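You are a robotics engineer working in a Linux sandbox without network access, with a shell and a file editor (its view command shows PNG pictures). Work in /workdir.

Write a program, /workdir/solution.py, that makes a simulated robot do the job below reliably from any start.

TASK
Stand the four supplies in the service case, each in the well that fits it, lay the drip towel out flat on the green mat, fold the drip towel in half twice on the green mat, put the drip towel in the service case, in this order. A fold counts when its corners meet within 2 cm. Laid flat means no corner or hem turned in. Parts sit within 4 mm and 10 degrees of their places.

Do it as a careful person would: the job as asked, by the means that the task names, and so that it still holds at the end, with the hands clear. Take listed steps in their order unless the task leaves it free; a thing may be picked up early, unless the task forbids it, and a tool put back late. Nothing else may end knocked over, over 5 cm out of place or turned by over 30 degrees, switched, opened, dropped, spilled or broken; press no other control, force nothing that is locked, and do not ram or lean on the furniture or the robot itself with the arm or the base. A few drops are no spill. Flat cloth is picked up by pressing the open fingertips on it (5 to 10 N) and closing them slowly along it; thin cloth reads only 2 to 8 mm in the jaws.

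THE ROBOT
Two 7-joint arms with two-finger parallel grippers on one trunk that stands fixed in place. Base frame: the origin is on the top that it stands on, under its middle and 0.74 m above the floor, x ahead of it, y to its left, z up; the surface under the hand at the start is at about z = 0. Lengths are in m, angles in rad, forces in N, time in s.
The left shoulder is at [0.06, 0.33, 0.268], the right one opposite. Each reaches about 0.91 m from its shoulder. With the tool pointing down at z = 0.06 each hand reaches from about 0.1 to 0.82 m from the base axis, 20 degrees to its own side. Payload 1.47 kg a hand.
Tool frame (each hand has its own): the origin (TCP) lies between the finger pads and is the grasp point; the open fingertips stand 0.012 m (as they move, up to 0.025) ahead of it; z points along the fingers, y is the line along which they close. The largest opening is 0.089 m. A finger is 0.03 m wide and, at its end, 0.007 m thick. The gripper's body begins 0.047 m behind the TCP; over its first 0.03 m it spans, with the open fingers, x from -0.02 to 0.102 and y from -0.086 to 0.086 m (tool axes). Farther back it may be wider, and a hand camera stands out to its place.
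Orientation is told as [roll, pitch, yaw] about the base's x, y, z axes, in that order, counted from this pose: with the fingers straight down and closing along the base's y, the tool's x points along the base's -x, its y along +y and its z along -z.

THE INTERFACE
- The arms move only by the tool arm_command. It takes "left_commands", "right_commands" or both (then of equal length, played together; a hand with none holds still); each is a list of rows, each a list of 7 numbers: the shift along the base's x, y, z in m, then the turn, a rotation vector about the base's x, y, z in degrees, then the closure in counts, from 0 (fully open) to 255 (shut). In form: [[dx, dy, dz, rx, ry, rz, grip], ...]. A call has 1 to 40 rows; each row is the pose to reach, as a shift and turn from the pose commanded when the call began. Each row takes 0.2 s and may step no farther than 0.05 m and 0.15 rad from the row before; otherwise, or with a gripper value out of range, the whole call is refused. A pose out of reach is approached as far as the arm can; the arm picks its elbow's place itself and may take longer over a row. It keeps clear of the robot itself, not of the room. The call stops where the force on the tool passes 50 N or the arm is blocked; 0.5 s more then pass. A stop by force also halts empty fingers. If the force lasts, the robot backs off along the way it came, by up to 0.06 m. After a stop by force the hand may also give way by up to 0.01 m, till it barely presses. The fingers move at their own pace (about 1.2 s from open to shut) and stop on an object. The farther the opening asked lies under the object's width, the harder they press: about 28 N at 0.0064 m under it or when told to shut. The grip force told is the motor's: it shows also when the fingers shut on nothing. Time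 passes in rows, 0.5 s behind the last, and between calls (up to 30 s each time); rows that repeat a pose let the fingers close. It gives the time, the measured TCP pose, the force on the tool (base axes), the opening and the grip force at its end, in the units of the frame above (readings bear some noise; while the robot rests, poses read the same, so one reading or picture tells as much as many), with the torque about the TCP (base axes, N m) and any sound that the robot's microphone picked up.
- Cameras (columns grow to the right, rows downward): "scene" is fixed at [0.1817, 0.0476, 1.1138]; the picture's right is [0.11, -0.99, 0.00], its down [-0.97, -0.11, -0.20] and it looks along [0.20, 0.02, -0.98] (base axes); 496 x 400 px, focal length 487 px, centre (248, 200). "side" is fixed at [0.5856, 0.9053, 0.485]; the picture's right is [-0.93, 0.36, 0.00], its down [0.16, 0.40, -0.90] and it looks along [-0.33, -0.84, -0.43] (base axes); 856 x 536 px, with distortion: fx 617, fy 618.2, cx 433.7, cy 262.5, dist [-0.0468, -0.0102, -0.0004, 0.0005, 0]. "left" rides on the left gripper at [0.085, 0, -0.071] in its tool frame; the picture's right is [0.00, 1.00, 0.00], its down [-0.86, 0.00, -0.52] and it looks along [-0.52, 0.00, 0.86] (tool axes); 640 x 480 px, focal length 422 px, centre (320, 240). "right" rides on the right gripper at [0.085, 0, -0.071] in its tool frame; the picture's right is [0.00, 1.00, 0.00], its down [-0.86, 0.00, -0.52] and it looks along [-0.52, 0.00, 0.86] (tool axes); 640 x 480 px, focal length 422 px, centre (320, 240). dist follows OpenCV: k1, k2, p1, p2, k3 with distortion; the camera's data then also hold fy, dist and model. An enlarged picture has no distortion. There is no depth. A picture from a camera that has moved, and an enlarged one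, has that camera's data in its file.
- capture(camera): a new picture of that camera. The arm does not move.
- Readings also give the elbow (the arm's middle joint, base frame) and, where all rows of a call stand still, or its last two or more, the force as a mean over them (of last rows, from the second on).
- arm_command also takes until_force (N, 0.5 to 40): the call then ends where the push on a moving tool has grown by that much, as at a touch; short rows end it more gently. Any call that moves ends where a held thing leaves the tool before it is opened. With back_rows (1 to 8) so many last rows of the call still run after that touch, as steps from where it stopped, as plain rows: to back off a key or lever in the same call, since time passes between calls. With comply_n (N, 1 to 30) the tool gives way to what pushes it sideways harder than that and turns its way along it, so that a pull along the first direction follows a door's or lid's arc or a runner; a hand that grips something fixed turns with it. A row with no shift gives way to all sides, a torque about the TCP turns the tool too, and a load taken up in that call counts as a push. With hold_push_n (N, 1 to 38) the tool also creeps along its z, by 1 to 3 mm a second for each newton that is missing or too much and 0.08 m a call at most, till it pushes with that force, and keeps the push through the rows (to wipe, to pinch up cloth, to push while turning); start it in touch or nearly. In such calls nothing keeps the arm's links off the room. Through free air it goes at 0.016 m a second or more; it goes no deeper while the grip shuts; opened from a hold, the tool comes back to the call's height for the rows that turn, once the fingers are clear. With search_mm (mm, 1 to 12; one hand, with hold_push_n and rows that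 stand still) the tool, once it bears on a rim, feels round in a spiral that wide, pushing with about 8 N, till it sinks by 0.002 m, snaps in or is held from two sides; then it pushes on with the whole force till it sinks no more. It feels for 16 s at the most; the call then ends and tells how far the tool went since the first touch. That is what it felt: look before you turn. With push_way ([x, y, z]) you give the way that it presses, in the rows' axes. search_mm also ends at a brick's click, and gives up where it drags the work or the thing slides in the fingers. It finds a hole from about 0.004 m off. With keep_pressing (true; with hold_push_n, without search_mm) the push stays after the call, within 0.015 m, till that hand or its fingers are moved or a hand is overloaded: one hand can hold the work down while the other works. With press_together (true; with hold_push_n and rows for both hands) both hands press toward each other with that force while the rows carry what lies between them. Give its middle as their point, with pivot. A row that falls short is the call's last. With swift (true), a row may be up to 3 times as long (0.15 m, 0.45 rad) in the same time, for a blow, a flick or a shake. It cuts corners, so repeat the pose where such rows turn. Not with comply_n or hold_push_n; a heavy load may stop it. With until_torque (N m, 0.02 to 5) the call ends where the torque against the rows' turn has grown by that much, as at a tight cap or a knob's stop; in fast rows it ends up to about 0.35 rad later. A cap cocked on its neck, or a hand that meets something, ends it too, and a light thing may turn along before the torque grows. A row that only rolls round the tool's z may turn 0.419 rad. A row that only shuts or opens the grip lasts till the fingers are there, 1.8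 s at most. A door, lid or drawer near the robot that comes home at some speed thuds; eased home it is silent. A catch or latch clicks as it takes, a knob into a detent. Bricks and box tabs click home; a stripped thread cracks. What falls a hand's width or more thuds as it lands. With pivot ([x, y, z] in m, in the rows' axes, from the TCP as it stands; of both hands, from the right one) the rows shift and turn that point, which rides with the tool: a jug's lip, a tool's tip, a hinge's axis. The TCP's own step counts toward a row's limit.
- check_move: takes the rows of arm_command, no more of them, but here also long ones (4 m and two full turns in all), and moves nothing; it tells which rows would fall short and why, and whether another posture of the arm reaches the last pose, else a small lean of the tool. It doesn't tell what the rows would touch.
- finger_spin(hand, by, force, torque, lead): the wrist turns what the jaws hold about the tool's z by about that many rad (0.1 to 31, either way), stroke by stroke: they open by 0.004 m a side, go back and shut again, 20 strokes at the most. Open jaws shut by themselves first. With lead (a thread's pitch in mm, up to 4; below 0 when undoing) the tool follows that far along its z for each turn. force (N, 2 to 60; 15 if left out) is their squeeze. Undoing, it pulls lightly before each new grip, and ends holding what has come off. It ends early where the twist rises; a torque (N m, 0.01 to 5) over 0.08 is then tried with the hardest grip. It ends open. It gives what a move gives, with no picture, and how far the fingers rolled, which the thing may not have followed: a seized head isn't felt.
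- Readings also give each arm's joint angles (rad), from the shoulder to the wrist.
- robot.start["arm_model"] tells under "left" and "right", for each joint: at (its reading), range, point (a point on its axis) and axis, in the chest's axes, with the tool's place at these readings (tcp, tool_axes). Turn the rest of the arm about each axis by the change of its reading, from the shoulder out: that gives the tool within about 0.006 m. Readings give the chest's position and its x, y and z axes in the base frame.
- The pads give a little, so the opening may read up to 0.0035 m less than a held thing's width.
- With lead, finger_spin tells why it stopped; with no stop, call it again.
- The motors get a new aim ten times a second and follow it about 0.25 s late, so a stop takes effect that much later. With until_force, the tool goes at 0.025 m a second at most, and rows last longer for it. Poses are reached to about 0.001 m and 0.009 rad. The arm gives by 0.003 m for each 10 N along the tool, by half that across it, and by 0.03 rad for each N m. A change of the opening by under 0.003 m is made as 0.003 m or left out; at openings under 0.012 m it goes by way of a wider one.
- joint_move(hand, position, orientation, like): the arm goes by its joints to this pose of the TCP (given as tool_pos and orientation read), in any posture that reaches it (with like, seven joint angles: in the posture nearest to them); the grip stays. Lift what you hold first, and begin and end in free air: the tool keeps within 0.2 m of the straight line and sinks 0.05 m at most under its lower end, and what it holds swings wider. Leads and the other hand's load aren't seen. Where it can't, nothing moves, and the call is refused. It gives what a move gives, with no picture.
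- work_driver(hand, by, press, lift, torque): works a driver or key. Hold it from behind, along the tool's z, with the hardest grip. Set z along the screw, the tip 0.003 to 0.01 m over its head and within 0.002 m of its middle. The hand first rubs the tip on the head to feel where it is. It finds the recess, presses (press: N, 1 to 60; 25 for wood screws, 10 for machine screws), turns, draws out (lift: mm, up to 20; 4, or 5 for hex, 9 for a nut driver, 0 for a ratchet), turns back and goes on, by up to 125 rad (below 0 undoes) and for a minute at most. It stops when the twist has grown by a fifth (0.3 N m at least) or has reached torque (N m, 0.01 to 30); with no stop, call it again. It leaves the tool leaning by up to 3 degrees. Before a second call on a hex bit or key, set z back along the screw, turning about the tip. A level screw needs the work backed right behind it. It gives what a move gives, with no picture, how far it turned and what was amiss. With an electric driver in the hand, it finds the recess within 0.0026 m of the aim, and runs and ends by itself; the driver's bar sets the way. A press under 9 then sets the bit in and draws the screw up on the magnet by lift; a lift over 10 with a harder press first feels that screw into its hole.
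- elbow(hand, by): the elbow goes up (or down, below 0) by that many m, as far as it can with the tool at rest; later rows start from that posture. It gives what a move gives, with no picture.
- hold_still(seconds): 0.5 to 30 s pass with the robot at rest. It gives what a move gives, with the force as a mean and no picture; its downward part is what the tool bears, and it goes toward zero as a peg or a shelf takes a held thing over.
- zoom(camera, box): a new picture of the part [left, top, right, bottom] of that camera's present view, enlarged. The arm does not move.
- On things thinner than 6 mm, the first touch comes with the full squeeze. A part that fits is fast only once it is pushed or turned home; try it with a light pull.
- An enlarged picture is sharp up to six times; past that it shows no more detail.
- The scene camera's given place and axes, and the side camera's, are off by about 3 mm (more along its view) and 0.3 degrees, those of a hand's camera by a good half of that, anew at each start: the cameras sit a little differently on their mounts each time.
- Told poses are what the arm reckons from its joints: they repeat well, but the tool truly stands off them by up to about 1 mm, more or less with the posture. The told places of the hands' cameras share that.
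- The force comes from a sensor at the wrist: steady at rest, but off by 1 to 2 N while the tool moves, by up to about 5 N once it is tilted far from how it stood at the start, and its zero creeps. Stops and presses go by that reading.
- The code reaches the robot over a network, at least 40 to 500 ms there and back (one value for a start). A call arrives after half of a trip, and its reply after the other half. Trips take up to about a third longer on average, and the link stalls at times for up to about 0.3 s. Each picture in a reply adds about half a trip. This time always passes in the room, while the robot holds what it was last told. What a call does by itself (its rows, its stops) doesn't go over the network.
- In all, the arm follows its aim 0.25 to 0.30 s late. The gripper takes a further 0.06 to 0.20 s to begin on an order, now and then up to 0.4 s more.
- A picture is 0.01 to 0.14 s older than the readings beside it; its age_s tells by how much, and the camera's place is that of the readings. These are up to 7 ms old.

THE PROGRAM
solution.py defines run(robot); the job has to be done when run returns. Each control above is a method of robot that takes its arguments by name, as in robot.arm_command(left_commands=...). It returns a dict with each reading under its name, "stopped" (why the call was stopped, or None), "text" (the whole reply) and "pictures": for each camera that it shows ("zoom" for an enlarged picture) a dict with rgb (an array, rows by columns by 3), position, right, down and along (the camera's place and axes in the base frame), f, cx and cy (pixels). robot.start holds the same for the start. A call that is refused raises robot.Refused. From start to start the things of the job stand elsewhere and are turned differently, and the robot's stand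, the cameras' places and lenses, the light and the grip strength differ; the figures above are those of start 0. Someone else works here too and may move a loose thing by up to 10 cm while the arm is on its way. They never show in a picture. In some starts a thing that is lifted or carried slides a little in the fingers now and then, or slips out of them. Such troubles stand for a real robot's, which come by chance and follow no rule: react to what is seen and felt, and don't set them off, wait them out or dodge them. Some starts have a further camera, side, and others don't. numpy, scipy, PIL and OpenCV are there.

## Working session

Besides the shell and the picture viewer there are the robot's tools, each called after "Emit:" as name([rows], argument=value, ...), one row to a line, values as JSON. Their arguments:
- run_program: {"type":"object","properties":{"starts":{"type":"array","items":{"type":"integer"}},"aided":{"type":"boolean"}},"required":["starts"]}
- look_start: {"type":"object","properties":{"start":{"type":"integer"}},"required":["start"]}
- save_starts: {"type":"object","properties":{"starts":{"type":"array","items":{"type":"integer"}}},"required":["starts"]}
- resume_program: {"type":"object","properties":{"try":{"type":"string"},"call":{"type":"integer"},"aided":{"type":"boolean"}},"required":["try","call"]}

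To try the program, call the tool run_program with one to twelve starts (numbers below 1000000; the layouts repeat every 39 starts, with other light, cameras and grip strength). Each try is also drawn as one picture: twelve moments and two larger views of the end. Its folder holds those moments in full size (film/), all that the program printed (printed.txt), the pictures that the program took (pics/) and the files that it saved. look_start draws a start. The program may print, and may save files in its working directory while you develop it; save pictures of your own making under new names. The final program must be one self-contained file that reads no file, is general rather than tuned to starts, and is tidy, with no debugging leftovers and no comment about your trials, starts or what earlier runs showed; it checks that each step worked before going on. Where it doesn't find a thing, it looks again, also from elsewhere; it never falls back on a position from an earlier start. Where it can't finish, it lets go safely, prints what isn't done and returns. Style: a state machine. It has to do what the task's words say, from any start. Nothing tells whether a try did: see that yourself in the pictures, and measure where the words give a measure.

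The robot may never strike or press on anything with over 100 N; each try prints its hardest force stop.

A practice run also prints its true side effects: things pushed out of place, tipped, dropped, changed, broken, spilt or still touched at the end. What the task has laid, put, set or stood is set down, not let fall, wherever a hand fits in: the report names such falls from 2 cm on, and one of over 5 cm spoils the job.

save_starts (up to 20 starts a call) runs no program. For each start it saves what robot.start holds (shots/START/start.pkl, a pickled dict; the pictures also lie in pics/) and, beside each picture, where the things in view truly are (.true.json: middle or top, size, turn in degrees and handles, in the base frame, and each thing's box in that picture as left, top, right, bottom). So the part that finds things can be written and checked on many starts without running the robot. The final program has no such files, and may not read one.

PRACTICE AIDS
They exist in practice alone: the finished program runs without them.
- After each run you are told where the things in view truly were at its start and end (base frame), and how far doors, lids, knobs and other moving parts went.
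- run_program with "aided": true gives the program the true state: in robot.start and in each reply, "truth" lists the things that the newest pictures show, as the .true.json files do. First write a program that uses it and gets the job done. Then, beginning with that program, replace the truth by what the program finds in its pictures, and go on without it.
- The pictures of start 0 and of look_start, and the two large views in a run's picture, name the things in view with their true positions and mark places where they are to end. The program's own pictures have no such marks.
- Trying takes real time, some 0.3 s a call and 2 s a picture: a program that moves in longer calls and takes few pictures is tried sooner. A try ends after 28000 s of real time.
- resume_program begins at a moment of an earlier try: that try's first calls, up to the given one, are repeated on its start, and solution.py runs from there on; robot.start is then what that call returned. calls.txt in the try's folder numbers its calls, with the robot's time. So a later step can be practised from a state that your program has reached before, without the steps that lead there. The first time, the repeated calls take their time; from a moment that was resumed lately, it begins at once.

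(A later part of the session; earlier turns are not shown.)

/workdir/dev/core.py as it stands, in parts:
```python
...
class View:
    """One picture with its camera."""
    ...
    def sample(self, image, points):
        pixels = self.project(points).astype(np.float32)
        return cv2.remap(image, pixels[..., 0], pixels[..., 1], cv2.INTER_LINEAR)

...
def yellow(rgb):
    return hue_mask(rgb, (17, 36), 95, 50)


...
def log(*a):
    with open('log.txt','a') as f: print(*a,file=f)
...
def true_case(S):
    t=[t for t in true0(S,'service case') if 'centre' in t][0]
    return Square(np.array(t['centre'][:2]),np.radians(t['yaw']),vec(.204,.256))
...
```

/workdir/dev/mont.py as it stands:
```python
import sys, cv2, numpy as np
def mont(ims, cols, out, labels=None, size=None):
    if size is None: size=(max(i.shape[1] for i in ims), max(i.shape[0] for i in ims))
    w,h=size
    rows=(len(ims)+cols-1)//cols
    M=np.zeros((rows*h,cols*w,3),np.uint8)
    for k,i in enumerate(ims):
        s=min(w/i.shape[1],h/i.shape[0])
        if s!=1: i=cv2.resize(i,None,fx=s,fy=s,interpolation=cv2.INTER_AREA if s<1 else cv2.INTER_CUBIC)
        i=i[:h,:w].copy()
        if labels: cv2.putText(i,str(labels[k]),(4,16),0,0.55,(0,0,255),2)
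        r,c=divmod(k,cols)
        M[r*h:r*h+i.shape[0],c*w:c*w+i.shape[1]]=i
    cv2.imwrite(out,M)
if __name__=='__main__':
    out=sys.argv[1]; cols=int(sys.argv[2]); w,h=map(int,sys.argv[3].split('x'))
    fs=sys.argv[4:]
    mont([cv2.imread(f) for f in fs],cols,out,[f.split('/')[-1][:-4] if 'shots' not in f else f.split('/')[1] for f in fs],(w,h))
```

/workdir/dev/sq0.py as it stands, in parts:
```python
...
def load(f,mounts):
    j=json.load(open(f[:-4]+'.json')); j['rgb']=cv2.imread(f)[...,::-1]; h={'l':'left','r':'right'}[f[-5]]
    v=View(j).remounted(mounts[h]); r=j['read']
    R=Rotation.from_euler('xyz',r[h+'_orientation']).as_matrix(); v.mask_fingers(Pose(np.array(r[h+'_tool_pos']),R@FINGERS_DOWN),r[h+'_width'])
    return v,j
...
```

View /workdir/dev/m0.png

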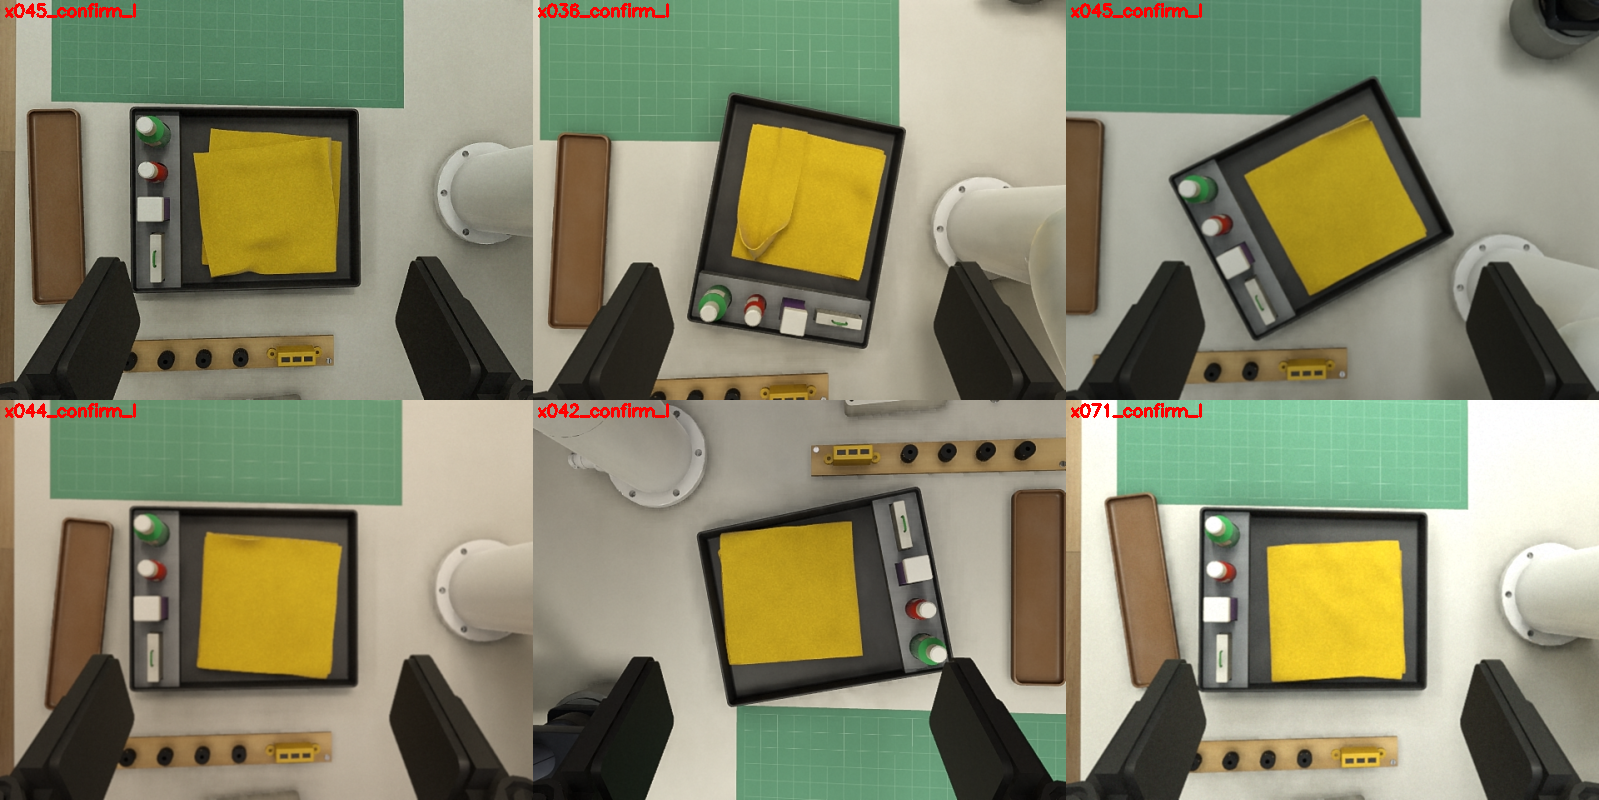

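```bash
cd /workdir/dev; cat t5.py | head -60; cat > flap.py <<'E'
import sys,glob,json,cv2,numpy as np
from core import *
from mont import mont
ims=[];labs=[]
for d in sorted(glob.glob('/workdir/runs/041*/')+glob.glob('/workdir/runs/038*/')):
    fs=sorted(glob.glob(d+'x*confirm_l.png'))
    if len(fs)<2: continue
    f=fs[1]; j=json.load(open(f[:-3]+'json')); j['rgb']=cv2.imread(f)[...,::-1]; v=View(j)
    t=[t for t in j['truth'] if t['name']=='drip towel'][0]; c=np.array(t['centre'][:2]) if 'centre' in t else None
    x,y=np.mgrid[-0.11:0.11:0.001,-0.11:0.11:0.001]; P=np.dstack([x+c[0],y+c[1],0*x+0.015])
    m=v.sample(yellow(v.rgb),P)>0.5; m=ndimage.binary_fill_holes(m); inner=ndimage.binary_erosion(m,iterations=20)
    g=np.log(v.sample(np.float32(v.rgb),P).sum(2)+10)
    best=np.zeros_like(g)
    for a in np.radians(np.arange(0,180,10)):
        i,jj=np.mgrid[-24:25,-24:25]; u=i*np.cos(a)+jj*np.sin(a); w=-i*np.sin(a)+jj*np.cos(a)
        env=np.exp(-u**2/2/9**2)
        k1=env*(w/1.0*np.exp(-w**2/2/1.0**2)-w/2.5*np.exp(-w**2/2/2.5**2)/2.5**2); k2=env*(1-w**2/1.2**2)*np.exp(-w**2/2/1.2**2); k2-=k2.mean()*(k2!=0)
        k1/=np.abs(k1).sum(); k2/=np.abs(k2).sum()
        g0=np.where(m,g,g[inner].mean())
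        best=np.maximum(best,np.hypot(cv2.filter2D(g0,-1,k1),cv2.filter2D(g0,-1,k2)))
    r=best*inner; print(d.split('/')[-2],'%.4f %.4f %.4f'%(r.max(),np.percentile(best[inner],99),np.median(best[inner])))
    ims.append(np.hstack([v.sample(v.rgb,P)[...,::-1],np.dstack([np.clip(r*12000,0,255).astype(np.uint8)]*3)])); labs.append(d.split('start')[-1][:-1])
mont(ims,4,'m0.png',labs)
E
python3 flap.py; python3 -c "
from core import *
print([(s,int(round(np.degrees(true_case(s).angle)))) for s in range(39)])"
```

```text
from fake import *
import sys
COST=[]
core.dbg=lambda t,*a:(COST.append(a[0]) if t=="enter" else print(t,*a) if t=="spread plan" and os.environ.get("D") else None)
def poly(pts):
    blob=np.zeros(MAP_SHAPE,np.uint8); cv2.fillPoly(blob,[((pts-MAP_CORNER)/MAP_CELL)[:,::-1].astype(np.int32)],1); return Shape(Outline(blob),lambda p:np.full(p.shape[:-1],0.002))
def sq(c,a,b_,ang): return poly(Square(c,ang,vec(a,b_)).corners())
core.calibrate=lambda l,m:({h:np.zeros(6) for h in HANDS},m)
STEPS=sys.argv[1].split(',')
for S in map(int,sys.argv[2:]):
    rng=np.random.default_rng()
    R=Fake(S); b=Body(R); w=TowelWork(b); R.verbose=bool(os.environ.get("V")); R.held=0.004
    w.mat=true_mat(S); core.find_mat=lambda v:w.mat; b.keep_near(w.mat.centre)
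    sw=SupplyWork(b); c=true_case(S); sw.case=upright(at(c.place(*-CASE_MIDDLE),0),c.angle); sw.things={s.name:Thing(s.model,s.well(sw.case)) for s in SUPPLIES}
    b.obstacles.update(sw.obstacles()); b.obstacles['scrap']=Square(w.mat.place(-0.16,-0.285),0,SCRAP_TRAY).wall_balls(0.025)
    tw=true0(S,'drip towel'); o=poly(np.array(tw[0]['corners'])[:,:2]) if tw else sq(w.mat.place(0.05,-0.3),0.2,0.13,0.2)
    b.pictures=lambda h:[None]*len(h)
    if os.environ.get('D'): diagnose(b)
    rem=max(0,-0.12-w.mat.place(0,w.lane())[1]); out=[]; ol=w.let_go; LG=[]
    def let_go(plan): LG.append(max(np.arccos(min(1,-P[-3].R[2,2])) for P in plan.paths.values())); P=list(plan.paths.values())[0]; LG.insert(0,np.degrees(heading(P[-3].p-P[-4].p))); w.landed=w.mat.local(np.mean([P[-3].p[:2] for P in plan.paths.values()],0))[1]; ol(plan)
    w.let_go=let_go
    def step(name,f):
        if name not in STEPS and STEPS!=['all']: return
        try:
            if name!='cal': w.watch(w.mat.place(0,-0.25) if name=='draw' else w.mat.centre)
            t0=time.time(); n=len(COST); r=f(); out.append(f"{name} {max(COST[n:]+[0]):.1f}/{time.time()-t0:.0f}s"+(' NONE' if r is None and name[:2]=='sp' else '')+(f' lean {LG[-1]:.2f} hd {LG[0]:.0f} y{w.landed:.2f}' if name in('f2','stow') else ''))
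        except Setback as e: out.append(f'{name} FAIL {e}')
    step('cal',lambda:w.align_cameras(None))
    step('draw',lambda:w.draw_out(o))
    h=w.mat.place(-0.13,-0.1); d=along(0.42); n=perp(d)
    cone=poly(np.array([h,h+0.27*d-0.1*n,h+0.37*d,h+0.27*d+0.1*n])); cone.costs[(cone.points-h)@d<0.27]=9; cone.costs[(cone.points-h)@d>0.27]*=0.3
    step('spV',lambda:w.spread(cone,9))
    step('spread',lambda:w.spread(sq(w.mat.place(0.04,-0.03),.31,.31,rng.uniform(-0.6,0.6)),3))
    step('f1',lambda:w.fold_once(sq(w.mat.place(0.02,w.lane()),.31,.31,rng.normal(0,0.05))))
    step('f2',lambda:w.fold_again(sq(w.mat.place(0.01-0.35*rem,w.lane()),.155,.31,rng.normal(-1.6*rem,0.04))))
    step('stow',lambda:w.stow(sq(w.mat.place(0.09,w.landed),.16,.16,rng.normal(0,0.04)),sw.compartment(),0.021))
    print(S,' | '.join(out),flush=True)
038_start123852 0.0106 0.0080 0.0051
038_start272218 0.0111 0.0081 0.0052
038_start607411 0.0971 0.0620 0.0051
038_start637059 0.0079 0.0068 0.0045
038_start731309 0.0086 0.0070 0.0046
038_start84551 0.0097 0.0079 0.0052
041_start333845 0.0084 0.0073 0.0046
041_start401247 0.0087 0.0075 0.0048
041_start525917 0.0077 0.0057 0.0037
041_start529139 0.0094 0.0083 0.0052
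041_start531812 0.0224 0.0127 0.0070
041_start745776 0.0076 0.0064 0.0039
041_start920957 0.0066 0.0052 0.0035
[(0, -75), (1, 117), (2, 76), (3, 90), (4, -152), (5, 90), (6, 78), (7, 90), (8, 90), (9, -89), (10, -147), (11, 90), (12, 94), (13, -42), (14, -90), (15, 90), (16, 90), (17, 133), (18, 117), (19, 88), (20, 90), (21, 92), (22, 90), (23, 86), (24, 140), (25, 169), (26, 101), (27, -155), (28, 124), (29, -76), (30, 177), (31, 75), (32, 69), (33, 167), (34, 75), (35, -115), (36, 84), (37, 143), (38, -90)]
```

View /workdir/dev/m0.png

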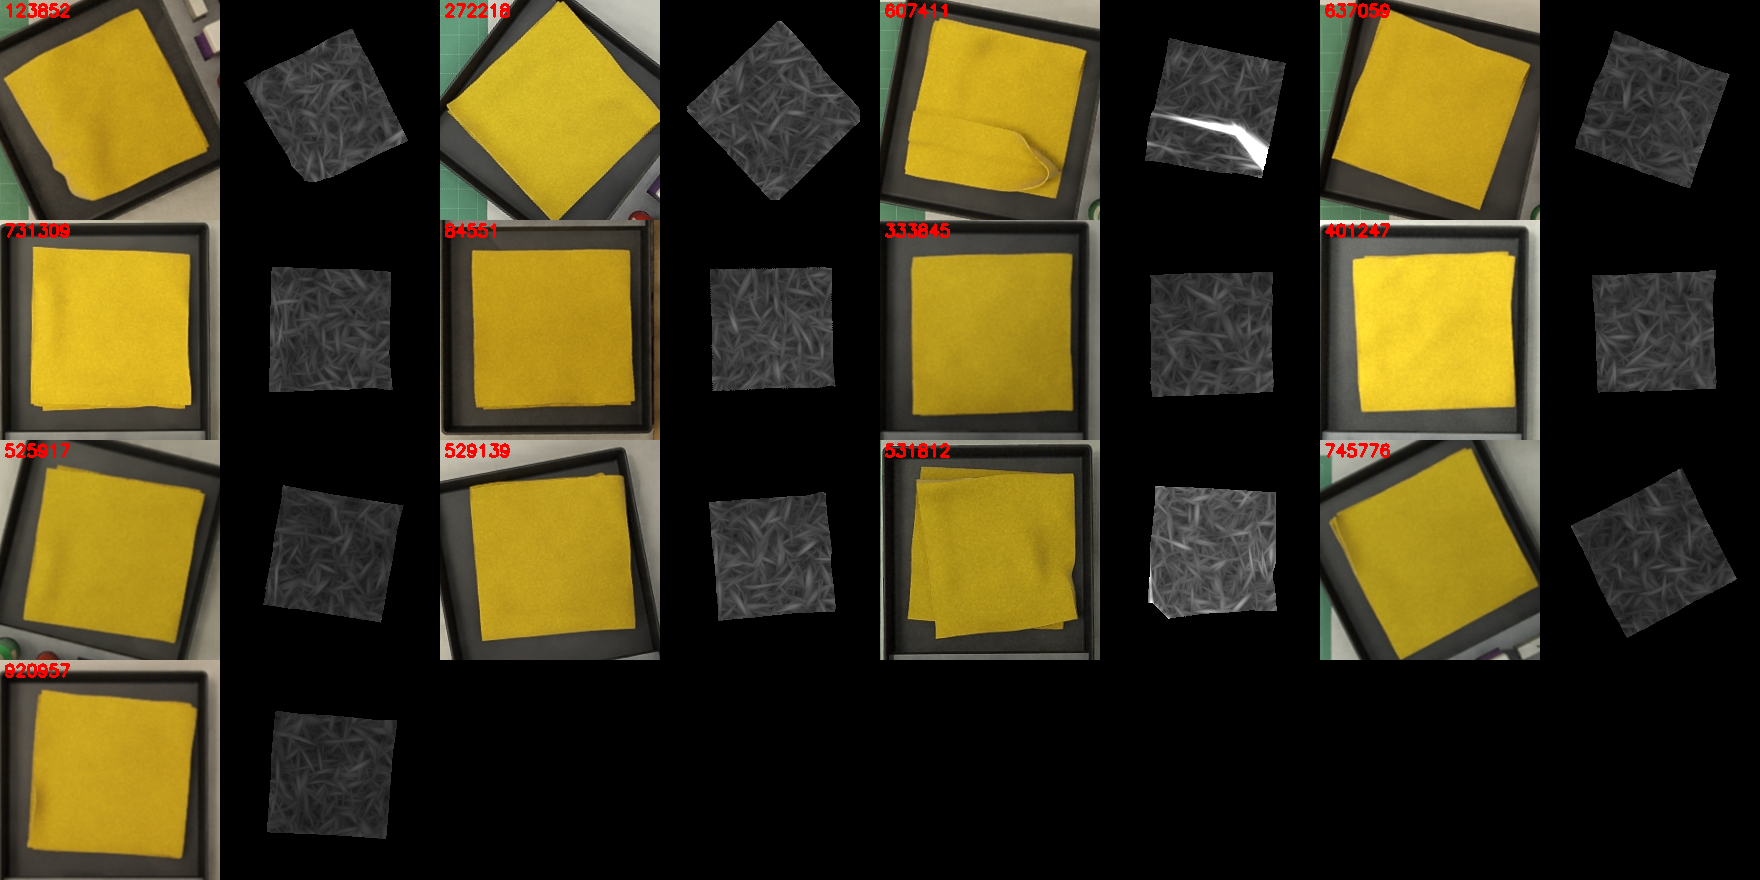

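```bash
cd /workdir; grep -h "^lies in" runs/041*/log.txt | cut -c1-100; for s in 401247 525917; do grep -B4 -A3 "STOP stopped in row . (left hand): the force" runs/041_start$s/log.txt | grep "arm_c" | cut -c1-420; echo; done; grep -B3 -A3 "the force" runs/041_start531812/log.txt | cut -c1-330; echo; grep -B12 "did not go into" runs/041_start745776/log.txt | sed 's/ q=\[[^]]*\]//' | cut -c1-330; grep -B8 "no posture" runs/041_start333845/log.txt | cut -c1-250
```

```text
lies in True -0.005434522320590482 [0.166 0.166] 0.2713274988862314
lies in True -0.0015658804735979165 [0.163 0.17 ] 0.2695799283804649
lies in True -0.006549851816733718 [0.166 0.168] 0.27183260711434615
lies in True 0.001995012935455606 [0.165 0.163] 0.26665903183616885
lies in True -0.007566763411965771 [0.178 0.175] 0.28413985191820973
lies in True -0.006600834776047351 [0.165 0.168] 0.27264757345464913
lies in True -0.0011918824801792627 [0.168 0.168] 0.2747953637258908
  #32 [57.1/75] arm_c9 {'until_force': 5.0} | l [0.55  0.298 0.047] [0.   0.   2.59] F=[ 0.  -0.4  0.7] w=0.0277 g=0.0 q=[ 0.   0.4  0.1  2.2 -0.   0.6 -0.5]  
  #33 [58.5/77] arm_c1  | l [0.55  0.298 0.047] [0.   0.   2.59] F=[-0.1 -0.3  0.6] w=0.0119 g=27.6 q=[ 0.   0.4  0.1  2.2 -0.   0.6 -0.5]  
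  #34 [62.3/82] arm_c16  | l [0.457 0.405 0.071] [ 0.   -0.    1.57] F=[-0.1 -0.5  0.6] w=0.0119 g=27.7 q=[-0.2  0.1 -0.   2.5  0.   0.6 -1.8]  
  #35 [64.1/83] arm_c14 {'until_force': 4.0} | l [0.457 0.404 0.063] [ 0.   -0.    1.57] F=[-0.2 -0.2  1.1] w=0.0119 g=27.9 q=[-0.2  0.1 -0.   2.5  0.   0.6 -1.8] STOP stopped in row 6 (left hand): the force on the tool changed by as much as was asked; the commanded pose now lies on the  
  #36 [70.5/93] arm_c2 {'hold_push_n': 9.0, 'search_mm': 4.0, 'push_way': [0, 0, -1]} | l [0.454 0.403 0.047] [0.   0.   1.57] F=[-0.1 -0.8  1.3] w=0.0119 g=27.5 q=[-0.2  0.1 -0.   2.5  0.   0.5 -1.8] STOP stopped in row 2 (left hand): it sank and bears again, or is held from two sides; the commanded pose is now the measured ['the left tool went since the first touch: [-0.0046, -0.0015, -0.0159]']
  #51 [93.0/122] arm_c9 {'until_force': 5.0} | l [0.559 0.241 0.058] [0.   0.   1.71] F=[-0.1 -0.4  0.5] w=0.041 g=0.1 q=[-0.3  0.4  0.5  2.1 -0.3  0.7 -1. ]  
  #52 [94.4/124] arm_c1  | l [0.559 0.241 0.058] [0.   0.   1.72] F=[-0.2  0.   0.1] w=0.0248 g=27.7 q=[-0.3  0.4  0.5  2.1 -0.3  0.7 -1. ]  
  #53 [97.2/129] arm_c11  | l [0.454 0.35  0.082] [-0.   -0.    1.58] F=[ 0.1 -0.6  0.1] w=0.0248 g=27.7 q=[-0.5  0.   0.5  2.5 -0.   0.6 -1.6]  
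  #54 [98.9/132] arm_c14 {'until_force': 4.0} | l [0.454 0.35  0.074] [-0.   -0.    1.57] F=[-0.1 -0.6  0.9] w=0.0248 g=27.6 q=[-0.5  0.   0.5  2.5 -0.   0.6 -1.6] STOP stopped in row 6 (left hand): the force on the tool changed by as much as was asked; the commanded pose now lies on the  
  #55 [105.1/143] arm_c2 {'hold_push_n': 9.0, 'search_mm': 4.0, 'push_way': [0, 0, -1]} | l [0.452 0.347 0.059] [0.   0.   1.57] F=[-0.5 -0.7  0.8] w=0.0248 g=28.1 q=[-0.5  0.1  0.5  2.5 -0.1  0.6 -1.6] STOP stopped in row 2 (left hand): it sank and bears again, or is held from two sides; the commanded pose is now the measured ['the left tool went since the first touch: [-0.0029, -0.003, -0.0158]']
  #166 [344.9/771] arm_c19  | l [0.628 0.082 0.201] [ 0.61 -0.24 -1.65] F=[-1.5  0.4 -0.2] w=0.004 g=28.0 q=[-0.3  0.9  1.3  1.6  1.8 -0.9 -0.2] | r [ 0.628 -0.049  0.202] [ 0.6   0.23 -1.5 ] F=[ 0.7  1.7 -0.2] w=0.0047 g=27.6 q=[-0.7  1.1  1.6  2.  -1.7  1.  -0.2]  
  #168 [346.0/785] arm_c13  | l [0.626 0.084 0.185] [ 0.6  -0.23 -1.64] F=[-0.1 -0.8  0.8] w=0.004 g=27.7 q=[-0.3  0.9  1.3  1.6  1.7 -0.9 -0.2] | r [ 0.627 -0.049  0.185] [ 0.59  0.23 -1.51] F=[ 0.9  1.8 -2.9] w=0.0047 g=27.8 q=[-0.7  1.2  1.6  2.  -1.7  1.  -0.2] STOP stopped in row 3 (left hand): the force on the tool passed its limit at 50 N (the readings are from after the stop); the ['stops so far: 1, the harde
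  #169 [349.4/831] arm_c13  | l [0.39  0.081 0.04 ] [ 0.71 -0.23 -1.66] F=[2.3 0.8 1.7] w=0.004 g=27.6 q=[-0.2  1.   1.1  2.7  0.8 -1.3  1.2] | r [ 0.391 -0.05   0.041] [ 0.72  0.23 -1.48] F=[ 0.2  1.1 -0.1] w=0.0047 g=27.6 q=[-0.8  1.1  1.4  2.7 -2.3  1.2  0.6]  ['stops so far: 1, the hardest at 50 N']

  #181 [449.6/1046] arm_c19  | l [0.629 0.059 0.201] [ 0.6  -0.24 -1.65] F=[-0.1  1.3  0. ] w=0.004 g=28.1 q=[-0.2  0.9  1.3  1.5  1.8 -0.9 -0.2] | r [ 0.628 -0.071  0.202] [ 0.6   0.24 -1.49] F=[ 0.   1.  -0.7] w=0.0043 g=28.2 q=[-0.8  0.8  1.4  2.  -1.4  0.7 -0.2]  
  #183 [450.9/1062] arm_c13  | l [0.628 0.059 0.2  ] [ 0.6  -0.23 -1.65] F=[-2.5  1.2 -0.7] w=0.004 g=28.1 q=[-0.2  0.9  1.3  1.5  1.8 -0.9 -0.3] | r [ 0.628 -0.072  0.202] [ 0.6   0.24 -1.49] F=[ 0.4  0.7 -0.1] w=0.0043 g=27.9 q=[-0.8  0.8  1.4  2.  -1.4  0.7 -0.2] STOP stopped in row 1 (left hand): the force on the tool passed its limit at 50 N (the readings are from after the stop); the ['stops so far: 1, the hard
  #184 [454.3/1106] arm_c13  | l [0.391 0.058 0.041] [ 0.71 -0.23 -1.66] F=[0.1 2.2 1.5] w=0.004 g=28.8 q=[-0.1  0.9  1.1  2.6  0.9 -1.3  1.2] | r [ 0.39  -0.071  0.039] [ 0.71  0.23 -1.48] F=[ 0.5 -0.1  0.1] w=0.0043 g=27.8 q=[-0.8  0.7  1.4  2.7 -2.3  0.9  0.9]  ['stops so far: 1, the hardest at 50 N']

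  #35 [66.4/89] arm_c9 {'until_force': 5.0} | l [0.571 0.318 0.046] [0.   0.   2.47] F=[-0.2  0.2  0.1] w=0.028 g=0.0 q=[-0.1  0.4  0.1  2.1 -0.1  0.7 -0.6]  
  #36 [68.0/91] arm_c1  | l [0.571 0.318 0.046] [0.   0.   2.47] F=[-0.2  0.2  0.3] w=0.012 g=21.1 q=[-0.1  0.4  0.1  2.1 -0.1  0.7 -0.6]  
  #37 [70.9/95] arm_c11  | l [0.457 0.405 0.071] [-0.    0.    1.57] F=[-0.2  0.3  0. ] w=0.012 g=20.5 q=[-0.3  0.1  0.1  2.5 -0.   0.6 -1.7]  
  #38 [72.9/98] arm_c14 {'until_force': 4.0} | l [0.457 0.404 0.062] [-0.    0.    1.57] F=[-0.5  0.3  0.6] w=0.012 g=20.8 q=[-0.3  0.1  0.1  2.5 -0.   0.6 -1.7] STOP stopped in row 6 (left hand): the force on the tool changed by as much as was asked; the commanded pose now lies on the  
lowered 0.0151
  #39 [79.5/108] arm_c2 {'hold_push_n': 9.0, 'search_mm': 4.0, 'push_way': [0, 0, -1]} | l [0.453 0.403 0.046] [-0.   -0.    1.57] F=[-0.3 -0.1  1. ] w=0.012 g=20.4 q=[-0.3  0.1  0.1  2.5 -0.   0.5 -1.7] STOP stopped in row 2 (left hand): it sank and bears again, or is held from two sides; the commanded pose is now the measured 
searched [-0.004 -0.001 -0.   ]
--
  #57 [107.5/148] arm_c9 {'until_force': 5.0} | l [0.574 0.261 0.058] [ 0.  -0.   1.6] F=[-0.3  0.4 -0.1] w=0.0413 g=0.1 q=[-0.5  0.5  0.6  2.  -0.4  0.8 -1.1]  
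  #58 [109.0/151] arm_c1  | l [0.574 0.261 0.058] [ 0.  -0.   1.6] F=[-0.5  0.4  0.1] w=0.0248 g=21.6 q=[-0.5  0.5  0.6  2.  -0.4  0.8 -1.1]  
  #59 [112.0/156] arm_c11  | l [0.455 0.349 0.082] [0.   0.   1.58] F=[-0.2  0.3 -0.4] w=0.0248 g=20.8 q=[-0.8  0.   0.7  2.5 -0.   0.6 -1.6]  
  #60 [113.8/159] arm_c14 {'until_force': 4.0} | l [0.455 0.35  0.074] [-0.    0.    1.57] F=[0.1 0.3 0.4] w=0.0248 g=20.6 q=[-0.8  0.   0.7  2.5 -0.   0.6 -1.6] STOP stopped in row 6 (left hand): the force on the tool changed by as much as was asked; the commanded pose now lies on the  
lowered 0.016
  #61 [132.0/196] arm_c2 {'hold_push_n': 9.0, 'search_mm': 4.0, 'push_way': [0, 0, -1]} | l [0.455 0.349 0.058] [-0.01 -0.01  1.56] F=[-0.5  0.8  9.6] w=0.0243 g=21.1 q=[-0.8  0.1  0.7  2.5 -0.1  0.5 -1.5]  ['the left tool went since the first touch: [0.0, -0.0003, 0.0]']
searched [ 0.001 -0.001 -0.   ]
--
  #79 [159.5/235] arm_c8 {'until_force': 5.0} | l [0.569 0.425 0.058] [ 0.   -0.    1.57] F=[-0.3  0.4  0.2] w=0.0376 g=0.0 q=[-0.6  0.4  0.4  2.  -0.2  0.7 -1.6]  
  #80 [160.8/238] arm_c1  | l [0.569 0.425 0.058] [ 0.   -0.    1.57] F=[-0.1  0.5  0.2] w=0.0208 g=20.5 q=[-0.6  0.4  0.4  2.  -0.2  0.7 -1.6]  
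  #81 [165.1/244] arm_c17  | l [0.456 0.308 0.082] [ 0.   -0.    1.57] F=[-0.2  0.5 -0.2] w=0.0208 g=21.4 q=[-0.5  0.   0.5  2.5 -0.   0.6 -1.5]  
  #82 [168.6/250] arm_c14 {'until_force': 4.0} | l [0.456 0.309 0.058] [ 0.   -0.    1.58] F=[0.  0.3 0.5] w=0.0208 g=21.0 q=[-0.5  0.1  0.5  2.5 -0.1  0.6 -1.4] STOP stopped in row 14 (left hand): the force on the tool changed by as much as was asked; the commanded pose now lies on the 
lowered -0.0004
  #83 [169.7/253] arm_c1  | l [0.456 0.309 0.058] [ 0.   -0.    1.58] F=[0.  0.3 0. ] w=0.0288 g=0.1 q=[-0.5  0.1  0.5  2.5 -0.1  0.6 -1.4]  
  #84 [171.3/255] arm_c4  | l [0.456 0.308 0.103] [ 0.   -0.    1.58] F=[-0.1  0.5 -0.2] w=0.0288 g=0.0 q=[-0.5 -0.   0.5  2.5  0.   0.7 -1.5]  
--
  #97 [192.5/286] arm_c9 {'until_force': 5.0} | l [0.571 0.373 0.057] [0.   0.   1.57] F=[-0.2  0.4  0.2] w=0.044 g=0.1 q=[-0.4  0.4  0.3  2.1 -0.2  0.7 -1.5]  
  #98 [193.9/288] arm_c1  | l [0.571 0.373 0.058] [0.   0.   1.57] F=[-0.2  0.2  0.1] w=0.028 g=21.0 q=[-0.4  0.4  0.3  2.1 -0.2  0.7 -1.5]  
  #99 [197.8/296] arm_c16  | l [0.457 0.265 0.081] [0.   0.   1.57] F=[-0.4  0.2 -0.2] w=0.028 g=20.8 q=[-0.3  0.   0.4  2.5 -0.   0.6 -1.4]  
  #100 [201.3/302] arm_c14 {'until_force': 4.0} | l [0.457 0.266 0.057] [0.   0.   1.57] F=[ 0.1 -0.3  0.4] w=0.028 g=21.1 q=[-0.3  0.1  0.4  2.5 -0.1  0.6 -1.4] STOP stopped in row 14 (left hand): the force on the tool changed by as much as was asked; the commanded pose now lies on the 
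lowered -0.0011
  #101 [202.6/304] arm_c1  | l [0.457 0.266 0.057] [ 0.   -0.01  1.57] F=[-0.2  0.6  0.2] w=0.0355 g=0.1 q=[-0.3  0.1  0.4  2.5 -0.1  0.6 -1.3]  
  #102 [204.0/306] arm_c3  | l [0.457 0.266 0.101] [ 0.   -0.01  1.57] F=[-0.8  0.4 -0.3] w=0.0355 g=0.1 q=[-0.3 -0.   0.4  2.5  0.   0.7 -1.4]  
--
act draw [[0.396, 0.367]]
enter 2.9 [('left', 1)]
  #261 [590.4/1388] joint  dq=0.01 | l [0.396 0.366 0.13 ] [ 0.   -0.   -1.51] F=[-0.5  0.6  0.3] w=0.0883 g=0.1 q=[ 0.4 -0.3 -0.5  2.6 -0.2  0.8  1.7]  
  #262 [592.2/1392] arm_c4  | l [0.396 0.367 0.037] [ 0.   -0.   -1.51] F=[-2.2  0.5  1.3] w=0.0435 g=0.1 q=[ 0.5 -0.  -0.6  2.7 -0.   0.4  1.5] STOP stopped in row 4 (left hand): the force on the tool passed its limit at 50 N (the readings are from after the stop); the ['stops so far: 1, the hardest at 50 N']
  #263 [594.9/1409] arm_c6 {'hold_push_n': 7.0} | l [0.4   0.366 0.037] [ 0.01 -0.   -1.52] F=[-0.2 -1.1  9.9] w=0.0056 g=21.2 q=[ 0.5 -0.  -0.6  2.7  0.   0.4  1.5]  ['stops so far: 1, the hardest at 50 N']
  #264 [596.0/1415] arm_c2  | l [0.393 0.367 0.071] [-0.01 -0.   -1.52] F=[-0.3  0.9  0.1] w=0.0024 g=20.3 q=[ 0.5 -0.2 -0.6  2.7 -0.2  0.6  1.6]  ['stops so far: 1, the hardest at 50 N']
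pinched ['left']

close look power bridge <[0.558 0.215 0.004] y-0.74 s0.65>
  #35 [69.7/92] arm_c8 {'until_force': 5.0} | l [0.559 0.215 0.052] [-0.    0.5  -0.74] F=[ 0.1 -0.1  0.1] w=0.0281 g=0.0  
  #36 [71.2/95] arm_c1  | l [0.559 0.215 0.052] [-0.    0.5  -0.74] F=[ 0.3 -0.2 -0.3] w=0.0121 g=27.7  
  #37 [75.0/100] arm_c16  | l [0.349 0.333 0.075] [ 0.   0.5 -1.1] F=[ 0.4  0.  -0.1] w=0.0121 g=27.8  
  #38 [76.3/103] arm_c14 {'until_force': 4.0} | l [0.348 0.333 0.074] [ 0.   0.5 -1.1] F=[ 0.  -0.2 -0.2] w=0.0121 g=28.2 STOP stopped in row 3 (left hand): the force on the tool changed by as much as was asked; the commanded pose now lies on the  
lowered 0.023
  #39 [79.2/108] arm_c2 {'hold_push_n': 9.0, 'search_mm': 4.0, 'push_way': [0, 0, -1]} | l [0.351 0.331 0.066] [ 0.   0.5 -1.1] F=[-0.6 -0.1  1.5] w=0.0121 g=28.3 STOP stopped in row 2 (left hand): it sank and bears again, or is held from two sides; the commanded pose is now the measured ['the left tool went since the first touc
searched [ 0.002 -0.003  0.015]
  #40 [82.3/112] arm_c12  | l [0.267 0.22  0.071] [ 0.   0.5 -1.1] F=[ 0.2 -0.5  0.2] w=0.0121 g=27.8  
  #41 [83.6/114] arm_c11 {'until_force': 4.0} | l [0.267 0.22  0.066] [ 0.   0.5 -1.1] F=[ 0.2 -0.1  0.7] w=0.0121 g=27.9 STOP stopped in row 4 (left hand): the force on the tool changed by as much as was asked; the commanded pose now lies on the  
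  #42 [84.7/115] arm_c1  | l [0.267 0.22  0.066] [ 0.   0.5 -1.1] F=[ 0.2 -0.2 -0.2] w=0.02 g=0.1  
  #43 [86.0/117] arm_c3  | l [0.267 0.22  0.111] [ 0.   0.5 -1.1] F=[ 0.3 -0.1 -0.3] w=0.02 g=0.0  
SETBACK the power bridge did not go into its well
found power bridge <none>
enter 0.07 [('left', 1)]
  #26 [55.2/68] joint  dq=0.08 | l [0.5   0.403 0.259] [0.   0.44 1.57] F=[ 0.2  0.2 -0.1] w=0.0889 g=0.2 q=[-2.3 -0.   1.9  2.   0.4  1.4 -2.1]  
  #27 [56.4/70] hold_ {'seconds': 0.5} | l [0.5   0.403 0.26 ] [-0.    0.44  1.57] F=[0.4 0.  0.2] w=0.0889 g=0.0 q=[-2.3 -0.   1.9  2.   0.4  1.4 -2.1] | r [ 0.42 -0.52  0.36] [ 0.3   0.3  -1.56] F=[ 0.1  0.5 -0.1] w=0.0889 g=0.0 q=[ 1.2  0.6 -2.3  
  #28 x009_survey_l
found power bridge <[0.543 0.428 0.004] y1.61 s0.43>
SUPPLIES bridge 133.1/4/0 tub 137.1/4/0 dropper 167.6/4/0 bottle 162.1/4/0 case [0.355, 0.39] 90.0
STATE STAND
SETBACK no posture reaches the place
```

```bash
cd /workdir; cat src/f_supplies.py
```

```text
# ---------------------------------------------------------------- the case and the supplies

FLOOR = 0.004                     # height of the floors of the supply tray, the case and its wells
RIM = 0.02                        # height of the wells' rims
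CASE_SIZE = vec(0.204, 0.256)
CASE_MIDDLE = vec(0.0, 0.1006)    # the case's own axes begin at the row of wells, and x runs along it
COMPARTMENT_MIDDLE = vec(0.0, 0.1246)
COMPARTMENT_SIZE = vec(0.196, 0.199)
ROUND = 12                        # turns at which a round thing may be taken
GREEN, PURPLE, RED = ((-1, 1, 0), (0, 1, -1)), ((1, -1, 0), (0, -1, 1)), ((1, -2, 1), (1, 0, -1))


def block(size, low, high, centre=(0.0, 0.0)):
    return Solid(ring(size, low, centre), ring(size, high, centre))


def flask(width, shoulder, neck, top):
    return Model([Solid(ring(width, 0), ring(width, shoulder), ring(0.0163, neck)), block(0.0161, neck, top)])


class Supply(NamedTuple):
    name: str
    model: Model
    width: float                  # between the fingers
    symmetry: int                 # the number of turns about its axis in which it looks the same
    tint: tuple                   # weights of red, green and blue; its colour makes both sums high
    spot: tuple                   # size and height of the coloured part
    least_score: float            # its edges match at least this well where it truly is
    grip: float                   # height of the fingertips over its foot
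    well_size: object
    well_x: float

    def turns(self):
        return np.arange(self.symmetry) * 2 * np.pi / self.symmetry

    def slides(self, shift, spin):
        return slides(shift, spin * (self.symmetry != ROUND))

    def well(self, case):
        return case.times(upright(vec(self.well_x, 0, FLOOR), 0.0))

    def grasp(self, pitch):
        """The tool's pose in the supply's axes; with a pitch above zero the hand camera rises over it."""
        return tool(vec(0, 0, self.grip + 0.025 * np.cos(pitch) + 0.015 * abs(np.sin(pitch))), 0.0, (pitch, 0.0))


SUPPLIES = (
    Supply("power bridge", Model([block((0.052, 0.012), 0, 0.029)]),
           0.012, 2, GREEN, (0.0017, 0.04), 0.42, 0.018, (0.0541, 0.0143), 0.0638),
    Supply("test strip tub", Model([block((0.0235, 0.0235), 0, 0.047), block((0.0245, 0.0245), 0.047, 0.055)]),
           0.025, 4, PURPLE, (0.005, 0.029), 0.32, 0.029, (0.0262, 0.0262), 0.011),
    Supply("dye dropper", flask(0.021, 0.043, 0.049, 0.063),
           0.021, ROUND, RED, (0.006, 0.032), 0.41, 0.029, 0.0229, -0.0297),
    Supply("inhibitor bottle", flask(0.028, 0.048, 0.0555, 0.07),
           0.028, ROUND, GREEN, (0.008, 0.044), 0.4, 0.029, 0.0298, -0.0726))
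WALLS = Model([block((0.004, CASE_SIZE[1]), 0, 0.03, CASE_MIDDLE + (x, 0)) for x in (-0.1, 0.1)]
              + [block((CASE_SIZE[0], 0.004), 0, 0.03, CASE_MIDDLE + (0, y)) for y in (-0.126, 0.126)])
CASE = Model(WALLS.solids + [block((0.196, 0.0485), 0, RIM, (0, 0.0008))])
STRIP = Model(CASE.solids[-1:], [ring(supply.well_size, RIM, (supply.well_x, 0)) for supply in SUPPLIES])


def footprint(pose, middle, size):
    return Square(pose.place(at(middle, 0))[:2], heading(pose.R[:, 0]), size)


def case_guesses(view):
    """Poses at which the picture shows a dark box with a lighter strip full of dark holes."""
    cell, points = 2 * MAP_CELL, map_points(RIM)[::2, ::2]
    light = view.sample(blur(np.log(np.float32(view.rgb).mean(2) + 40), 1), points)
    light = np.where(view.sees(points), light, np.median(light[view.sees(points)]))
    offsets, found = np.moveaxis(np.mgrid[-60:61, -60:61], 0, -1) * cell, []
    for angle in np.radians(np.arange(0, 360, 4)):
        local = Square(vec(0, 0), angle, CASE_SIZE).local(offsets) + CASE_MIDDLE
        outside = Square(CASE_MIDDLE, 0.0, CASE_SIZE).beyond(local)
        holes = np.any([Square(vec(supply.well_x, 0), 0.0, supply.well_size * vec(0.7, 0.7)).beyond(local) < 0
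                        for supply in SUPPLIES], 0)
        strip = (outside < -0.004) & (local[..., 1] < 0.023) & ~holes
        parts = ((outside > 0.004) & (outside < 0.018), 1), ((outside < 0) & (local[..., 1] > 0.03), -1), (strip, 1), (holes, -1)
        scores = cv2.filter2D(light, -1, np.float32(sum(sign * part / part.sum() for part, sign in parts)))
        centre = points[np.unravel_index(scores.argmax(), scores.shape)][:2]
        found.append((scores.max(), angle, Square(centre, angle, CASE_SIZE).place(*-CASE_MIDDLE)))
    return [upright(at(origin, 0), angle) for _, angle, origin in sorted(found, key=lambda f: -f[0])[:4]]


def fit_case(view, pose, shift, spin, others=()):
    return Thing(STRIP, pose).fitted([view], slides(shift, spin), [Thing(WALLS, pose), *others])


def colour_spots(view, supply, others):
    """Points at which the picture shows spots of the supply's colour, the clearest first."""
    size, height = supply.spot
    sigma = size * view.focal / view.eye[2]
    tint = blur((np.log(np.float32(view.rgb) + 30) @ np.float32(supply.tint).T).min(2), sigma).clip(-0.05)
    spots = (tint - cv2.morphologyEx(tint, cv2.MORPH_OPEN, np.ones((int(6 * sigma),) * 2))) * view.clear
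    rows, columns = np.nonzero((spots == ndimage.maximum_filter(spots, 21)) & (spots > 0.07))
    order = np.argsort(-spots[rows, columns])
    points = [at(point, height) for point in view.on_plane(np.column_stack([columns, rows])[order], height)]
    return [point for point in points if not any(other.hides(view.eye, point[None], 0.003)[0] for other in others)]


def find_supply(view, supply, last, others):
    """The supply where it was last seen, or else at a spot of its colour; it has no score if it is at neither."""
    if last:
        found = last.fitted([view], supply.slides(0.004, 0.05), others)
        if found.score > supply.least_score:
            return found
    yaws = [0.0] if supply.symmetry == ROUND else np.arange(0, 2 * np.pi / supply.symmetry, 0.3)
    for spot in colour_spots(view, supply, [other for other in others if other.model is not CASE])[:4]:
        found = best_of(Thing(supply.model, upright(at(spot, FLOOR), yaw)).fitted([view], supply.slides(0.013, 0.2), others)
                        for yaw in yaws).fitted([view], supply.slides(0.008, 0.05), others)
        if found.score > supply.least_score:
            return found
    return best_of([])


def hand_points(opening):
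    """Points on the fingers, the gripper's body and its camera, in the tool's axes."""
    fingers = [(x, side * (opening / 2 + y), z) for x in (-0.015, 0, 0.015) for side in (-1, 1)
               for z, thickness in ((0.024, 0.007), (0.01, 0.009), (-0.005, 0.012), (-0.02, 0.02), (-0.035, 0.03))
               for y in (0, thickness)]
    body = [(x, y, -0.047) for x in (-0.02, 0.02) for y in np.linspace(-0.06, 0.06, 7)]
    return np.array(fingers + body + [(x, y, -0.047) for x in np.linspace(0.06, 0.105, 4) for y in (-0.02, 0, 0.02)])


# ---------------------------------------------------------------- standing the supplies

PITCHES = (0.0, 0.25, -0.2, 0.5, 0.75, -0.45)
APPROACH_ROOM = 0.016             # the jaws open this much wider than a supply to come down round it
RELEASE_ROOM = 0.008
CARRY_LOW, CARRY_HIGH = 0.038, 0.083      # a supply is lifted this far to clear the case, or the other supplies
CLOSE_LOOK = 0.075
ABOVE = 0.13
LOOKOUTS = ((0.03, 0.37, 0.46), (0.13, 0.33, 0.36), (-0.04, 0.33, 0.38), (0.08, 0.22, 0.38), (0.08, 0.5, 0.38))
CASE_SCORE = 0.45


class Transfer(NamedTuple):
    """A supply's way to its well: the tool's pose in its axes, at both ends, and how high it is carried."""
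    grasp: Pose
    pick: Pose
    place: Pose
    lift: float

    def to_supply(self):
        return [self.place.raised(ABOVE), self.pick.raised(ABOVE), self.pick.raised(CLOSE_LOOK)]

    def to_well(self):
        return [self.pick.raised(self.lift), self.place.raised(self.lift), self.place.raised(RIM - FLOOR + 0.008)]

    def way_out(self):
        return [self.place.raised(CLOSE_LOOK), self.place.raised(ABOVE).toward(self.pick.raised(ABOVE), 0.5)]

    def waypoints(self):
        return ([self.place.raised(ABOVE), self.place.raised(CLOSE_LOOK)] + self.to_supply() + [self.pick]
                + self.to_well() + [self.place] + self.way_out())


class SupplyWork:
    """Finds the case and the supplies, and stands them in their wells with the left hand."""

    def __init__(self, body):
        self.body = body
        self.case = None
        self.things = {}
        self.seated = set()
        self.just_seated = None

    def others(self, supply):
        return [Thing(CASE, self.case)] + [thing for name, thing in self.things.items() if name != supply.name]

    def waiting(self):
        return [supply for supply in SUPPLIES if supply.name not in self.seated]

    def lookouts(self, mat, first):
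        """Pictures of the table to the left of the mat, from one place after another."""
        for ahead, left, height in np.roll(LOOKOUTS, -first, 0):
            aim = mat.place(ahead, left)
            eye = at(aim + vec(max(0.0, 0.4 - aim[0]), -0.04), height)
            self.body.go_to("left", [camera_pose(eye, at(aim, 0), vec(x, y)) for y in (-1, 1) for x in (0, -0.5, 0.5)])
            if self.body.opening("left") < 0.085:
                self.body.grip(["left"], 0)
            yield self.body.picture("left")

    def locate_case(self, view):
        """Finds the case in the picture, if it is there; the seated supplies go where it goes."""
        things = self.things.values()
        found = fit_case(view, self.case, 0.004, 0.03, things) if self.case else best_of([])
        if found.score < CASE_SCORE + 0.1:
            found = best_of([found] + [fit_case(view, guess, 0.008, 0.06, things) for guess in case_guesses(view)])
        dbg('case', found)
        if found.score < CASE_SCORE:
            return False
        if self.just_seated and norm(self.just_seated.well(found.pose).p - self.just_seated.well(self.case).p) < 0.008:
            self.seated.add(self.just_seated.name)
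        self.case, self.just_seated = found.pose, None
        self.things.update({supply.name: Thing(supply.model, supply.well(self.case))
                            for supply in SUPPLIES if supply.name in self.seated})
        return True

    def survey(self, mat, first):
        """Looks till it has seen the case and the supplies that still wait, or has looked everywhere."""
        things = None
        for view in self.lookouts(mat, first):
            if things is None and self.locate_case(view):
                things = {name: self.things[name] for name in self.seated}
            for supply in self.waiting()[::-1]:
                if things is not None and supply.name not in things:
                    found = find_supply(view, supply, self.things.get(supply.name), [Thing(CASE, self.case), *things.values()])
                    dbg('found', supply.name, found)
                    if found.score:
                        things[supply.name] = found
            if things and len(things) == len(SUPPLIES):
                break
        if things is None:
            raise Setback("the service case is not in view")
        self.things = things

    def obstacles(self):
        """Balls that stand for the case and for the supplies."""
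        return {"case": footprint(self.case, CASE_MIDDLE, CASE_SIZE).wall_balls(0.03),
                **{name: thing.balls(0.003) for name, thing in self.things.items()}}

    def compartment(self):
        return footprint(self.case, COMPARTMENT_MIDDLE, COMPARTMENT_SIZE)

    def clearance(self, supply, poses, points):
        cloud = np.vstack([pose.place(points) for pose in poses])
        return min(other.distance(cloud) for other in self.others(supply))

    def transfer(self, supply, grasp, pick, place):
        """The transfer on which the supply is carried as low as it can be."""
        load = np.vstack([hand_points(supply.width), grasp.local(supply.model.solids[0].spots)])
        low = subdivide({"left": [pick.raised(CARRY_LOW), place.raised(CARRY_LOW)]}, 0.008, 0.1)["left"]
        return Transfer(grasp, pick, place, CARRY_LOW if self.clearance(supply, low, load) > 0.007 else CARRY_HIGH)

    def tool_poses(self, supply, pose, grasp, room):
        """The tool poses that hold the supply at this pose with the hand clear of other things, the easiest first."""
        arm, found = self.body.arms["left"], []
        for turned in supply.turns():
            held = pose.spun(turned).times(grasp)
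            if self.clearance(supply, [held, held.raised(0.02)], hand_points(supply.width + room)) > 0.001:
                q = arm.postures(held, self.body.joints("left"))
                if len(q):
                    found.append((np.percentile(arm.strain(q, arm.balls(q)), 15), held))
        return sorted((option for option in found if option[0] < UNFIT), key=lambda option: option[0])

    def transfers(self, supply):
        """Plans by which to move the supply to its well, each with its transfer."""
        standing, options = self.things[supply.name].pose, []
        for pitch in PITCHES:
            places = self.tool_poses(supply, supply.well(self.case), supply.grasp(pitch), RELEASE_ROOM)
            options += [(strain + 1.5 * pitch ** 2 - 0.1 * pitch, pitch, place) for strain, place in places[:2]]
            if options and min(option[0] for option in options) < 0.1:
                break
        for _, pitch, place in sorted(options, key=lambda option: option[0]):
            grasp = supply.grasp(pitch)
            picks = sorted(self.tool_poses(supply, standing, grasp, APPROACH_ROOM + 0.004),
                           key=lambda option: option[0] + norm(rotvec_between(option[1].R, place.R)))
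            for _, pick in picks[:3]:
                transfer = self.transfer(supply, grasp, pick, place)
                dbg('transfer option', pitch)
                yield self.body.plan({"left": [transfer.waypoints()]}), transfer
        yield NO_PLAN, None

    def sight_well(self, supply, place):
        """Looks at the well from close by; returns the tool pose that seats the supply."""
        self.body.run({"left": [place.raised(CLOSE_LOOK)]}, 0.02)
        case = fit_case(self.body.picture("left"), self.case, 0.006, 0.03, self.things.values())
        dbg('well look', supply.name, case)
        if case.score < 0.4:
            raise Setback("the service case is no longer there")
        place, self.case = case.pose.times(self.case.inverse()).times(place), case.pose
        return place

    def sight_supply(self, supply, transfer):
        """Looks at the supply from close by; returns the tool pose that takes it."""
        self.body.run({"left": transfer.to_supply()}, 0.03)
        view, others = self.body.picture("left"), self.others(supply)
        expected = Thing(supply.model, transfer.pick.times(transfer.grasp.inverse()))
        seen = best_of(expected.fitted([view], supply.slides(shift, 0.1), others) for shift in (0.005, 0.012))
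        dbg('close look', supply.name, seen)
        if seen.score < supply.least_score:
            self.things[supply.name] = find_supply(view, supply, None, others)
            if not self.things[supply.name].score:
                del self.things[supply.name]
            raise Setback(f"the {supply.name} is no longer there")
        self.things[supply.name] = seen
        return seen.pose.times(transfer.grasp)

    def holds(self, supply):
        return self.body.grips["left"] == SHUT and -0.005 < self.body.opening("left") - supply.width < 0.003

    def take(self, supply, pick):
        if self.body.move({"left": [pick.raised(0.055), pick]}, 0.01, until_force=5.0):
            raise Setback(f"the hand met something on its way to the {supply.name}")
        self.body.grip(["left"], SHUT)
        if not self.holds(supply):
            raise Setback(f"the {supply.name} is not squarely in the fingers")

    def seat(self, supply, place):
        """Lowers the held supply into its well, feeling for it if it meets the rim; tells if it is down."""
        body = self.body
        body.move({"left": [place.raised(-0.006)]}, 0.0022, until_force=4.0)
        dbg('lowered', round(body.pose("left").p[2] - place.p[2], 4))
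        if body.pose("left").p[2] > place.p[2] + 0.004 and self.holds(supply):
            body.grip(["left"], SHUT, SHUT, hold_push_n=9.0, search_mm=4.0, push_way=[0, 0, -1])
            dbg('searched', body.pose("left").p - place.p)
        return body.pose("left").p[2] < place.p[2] + 0.008 and self.holds(supply)

    def release(self, supply, grasp):
        body = self.body
        self.things[supply.name] = Thing(supply.model, body.pose("left").times(grasp.inverse()).at_height(FLOOR))
        body.grip(["left"], closure(supply.width + RELEASE_ROOM))
        body.run({"left": [body.pose("left").raised(0.045)]}, 0.015)

    def set_aside(self, supply, transfer):
        """Stands the held supply on the floor of the compartment, or else where it stood, to take it afresh."""
        body, spot = self.body, transfer.place.shifted(self.case.R @ at(COMPARTMENT_MIDDLE - (supply.well_x, 0), 0))
        if (self.clearance(supply, [spot], hand_points(supply.width + APPROACH_ROOM)) < 0.003
                or body.plan({"left": [[body.pose("left"), spot.raised(CARRY_HIGH), spot]]}, held=["left"]) is NO_PLAN):
            spot = transfer.pick
        height = spot.p[2] + CARRY_HIGH
        body.move({"left": [body.pose("left").at_height(height), spot.at_height(height), spot.raised(0.02)]}, 0.025)
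        body.move({"left": [spot.raised(-0.012)]}, 0.003, until_force=4.0)
        self.release(supply, transfer.grasp)

    def stand(self, supply):
        """Moves one supply to its well."""
        body = self.body
        plan, transfer = handiest(self.transfers(supply), 1.5)
        body.enter(plan)
        body.grips["left"] = closure(supply.width + APPROACH_ROOM)
        transfer = transfer._replace(place=self.sight_well(supply, transfer.place))
        transfer = transfer._replace(pick=self.sight_supply(supply, transfer))
        self.take(supply, transfer.pick)
        arrived = not body.move({"left": transfer.to_well()}, 0.02)
        if not (arrived and self.seat(supply, transfer.place)):
            if self.holds(supply):
                self.set_aside(supply, transfer)
            raise Setback(f"the {supply.name} did not go into its well")
        self.release(supply, transfer.grasp)
        self.just_seated = supply
        body.move({"left": transfer.way_out()})
```

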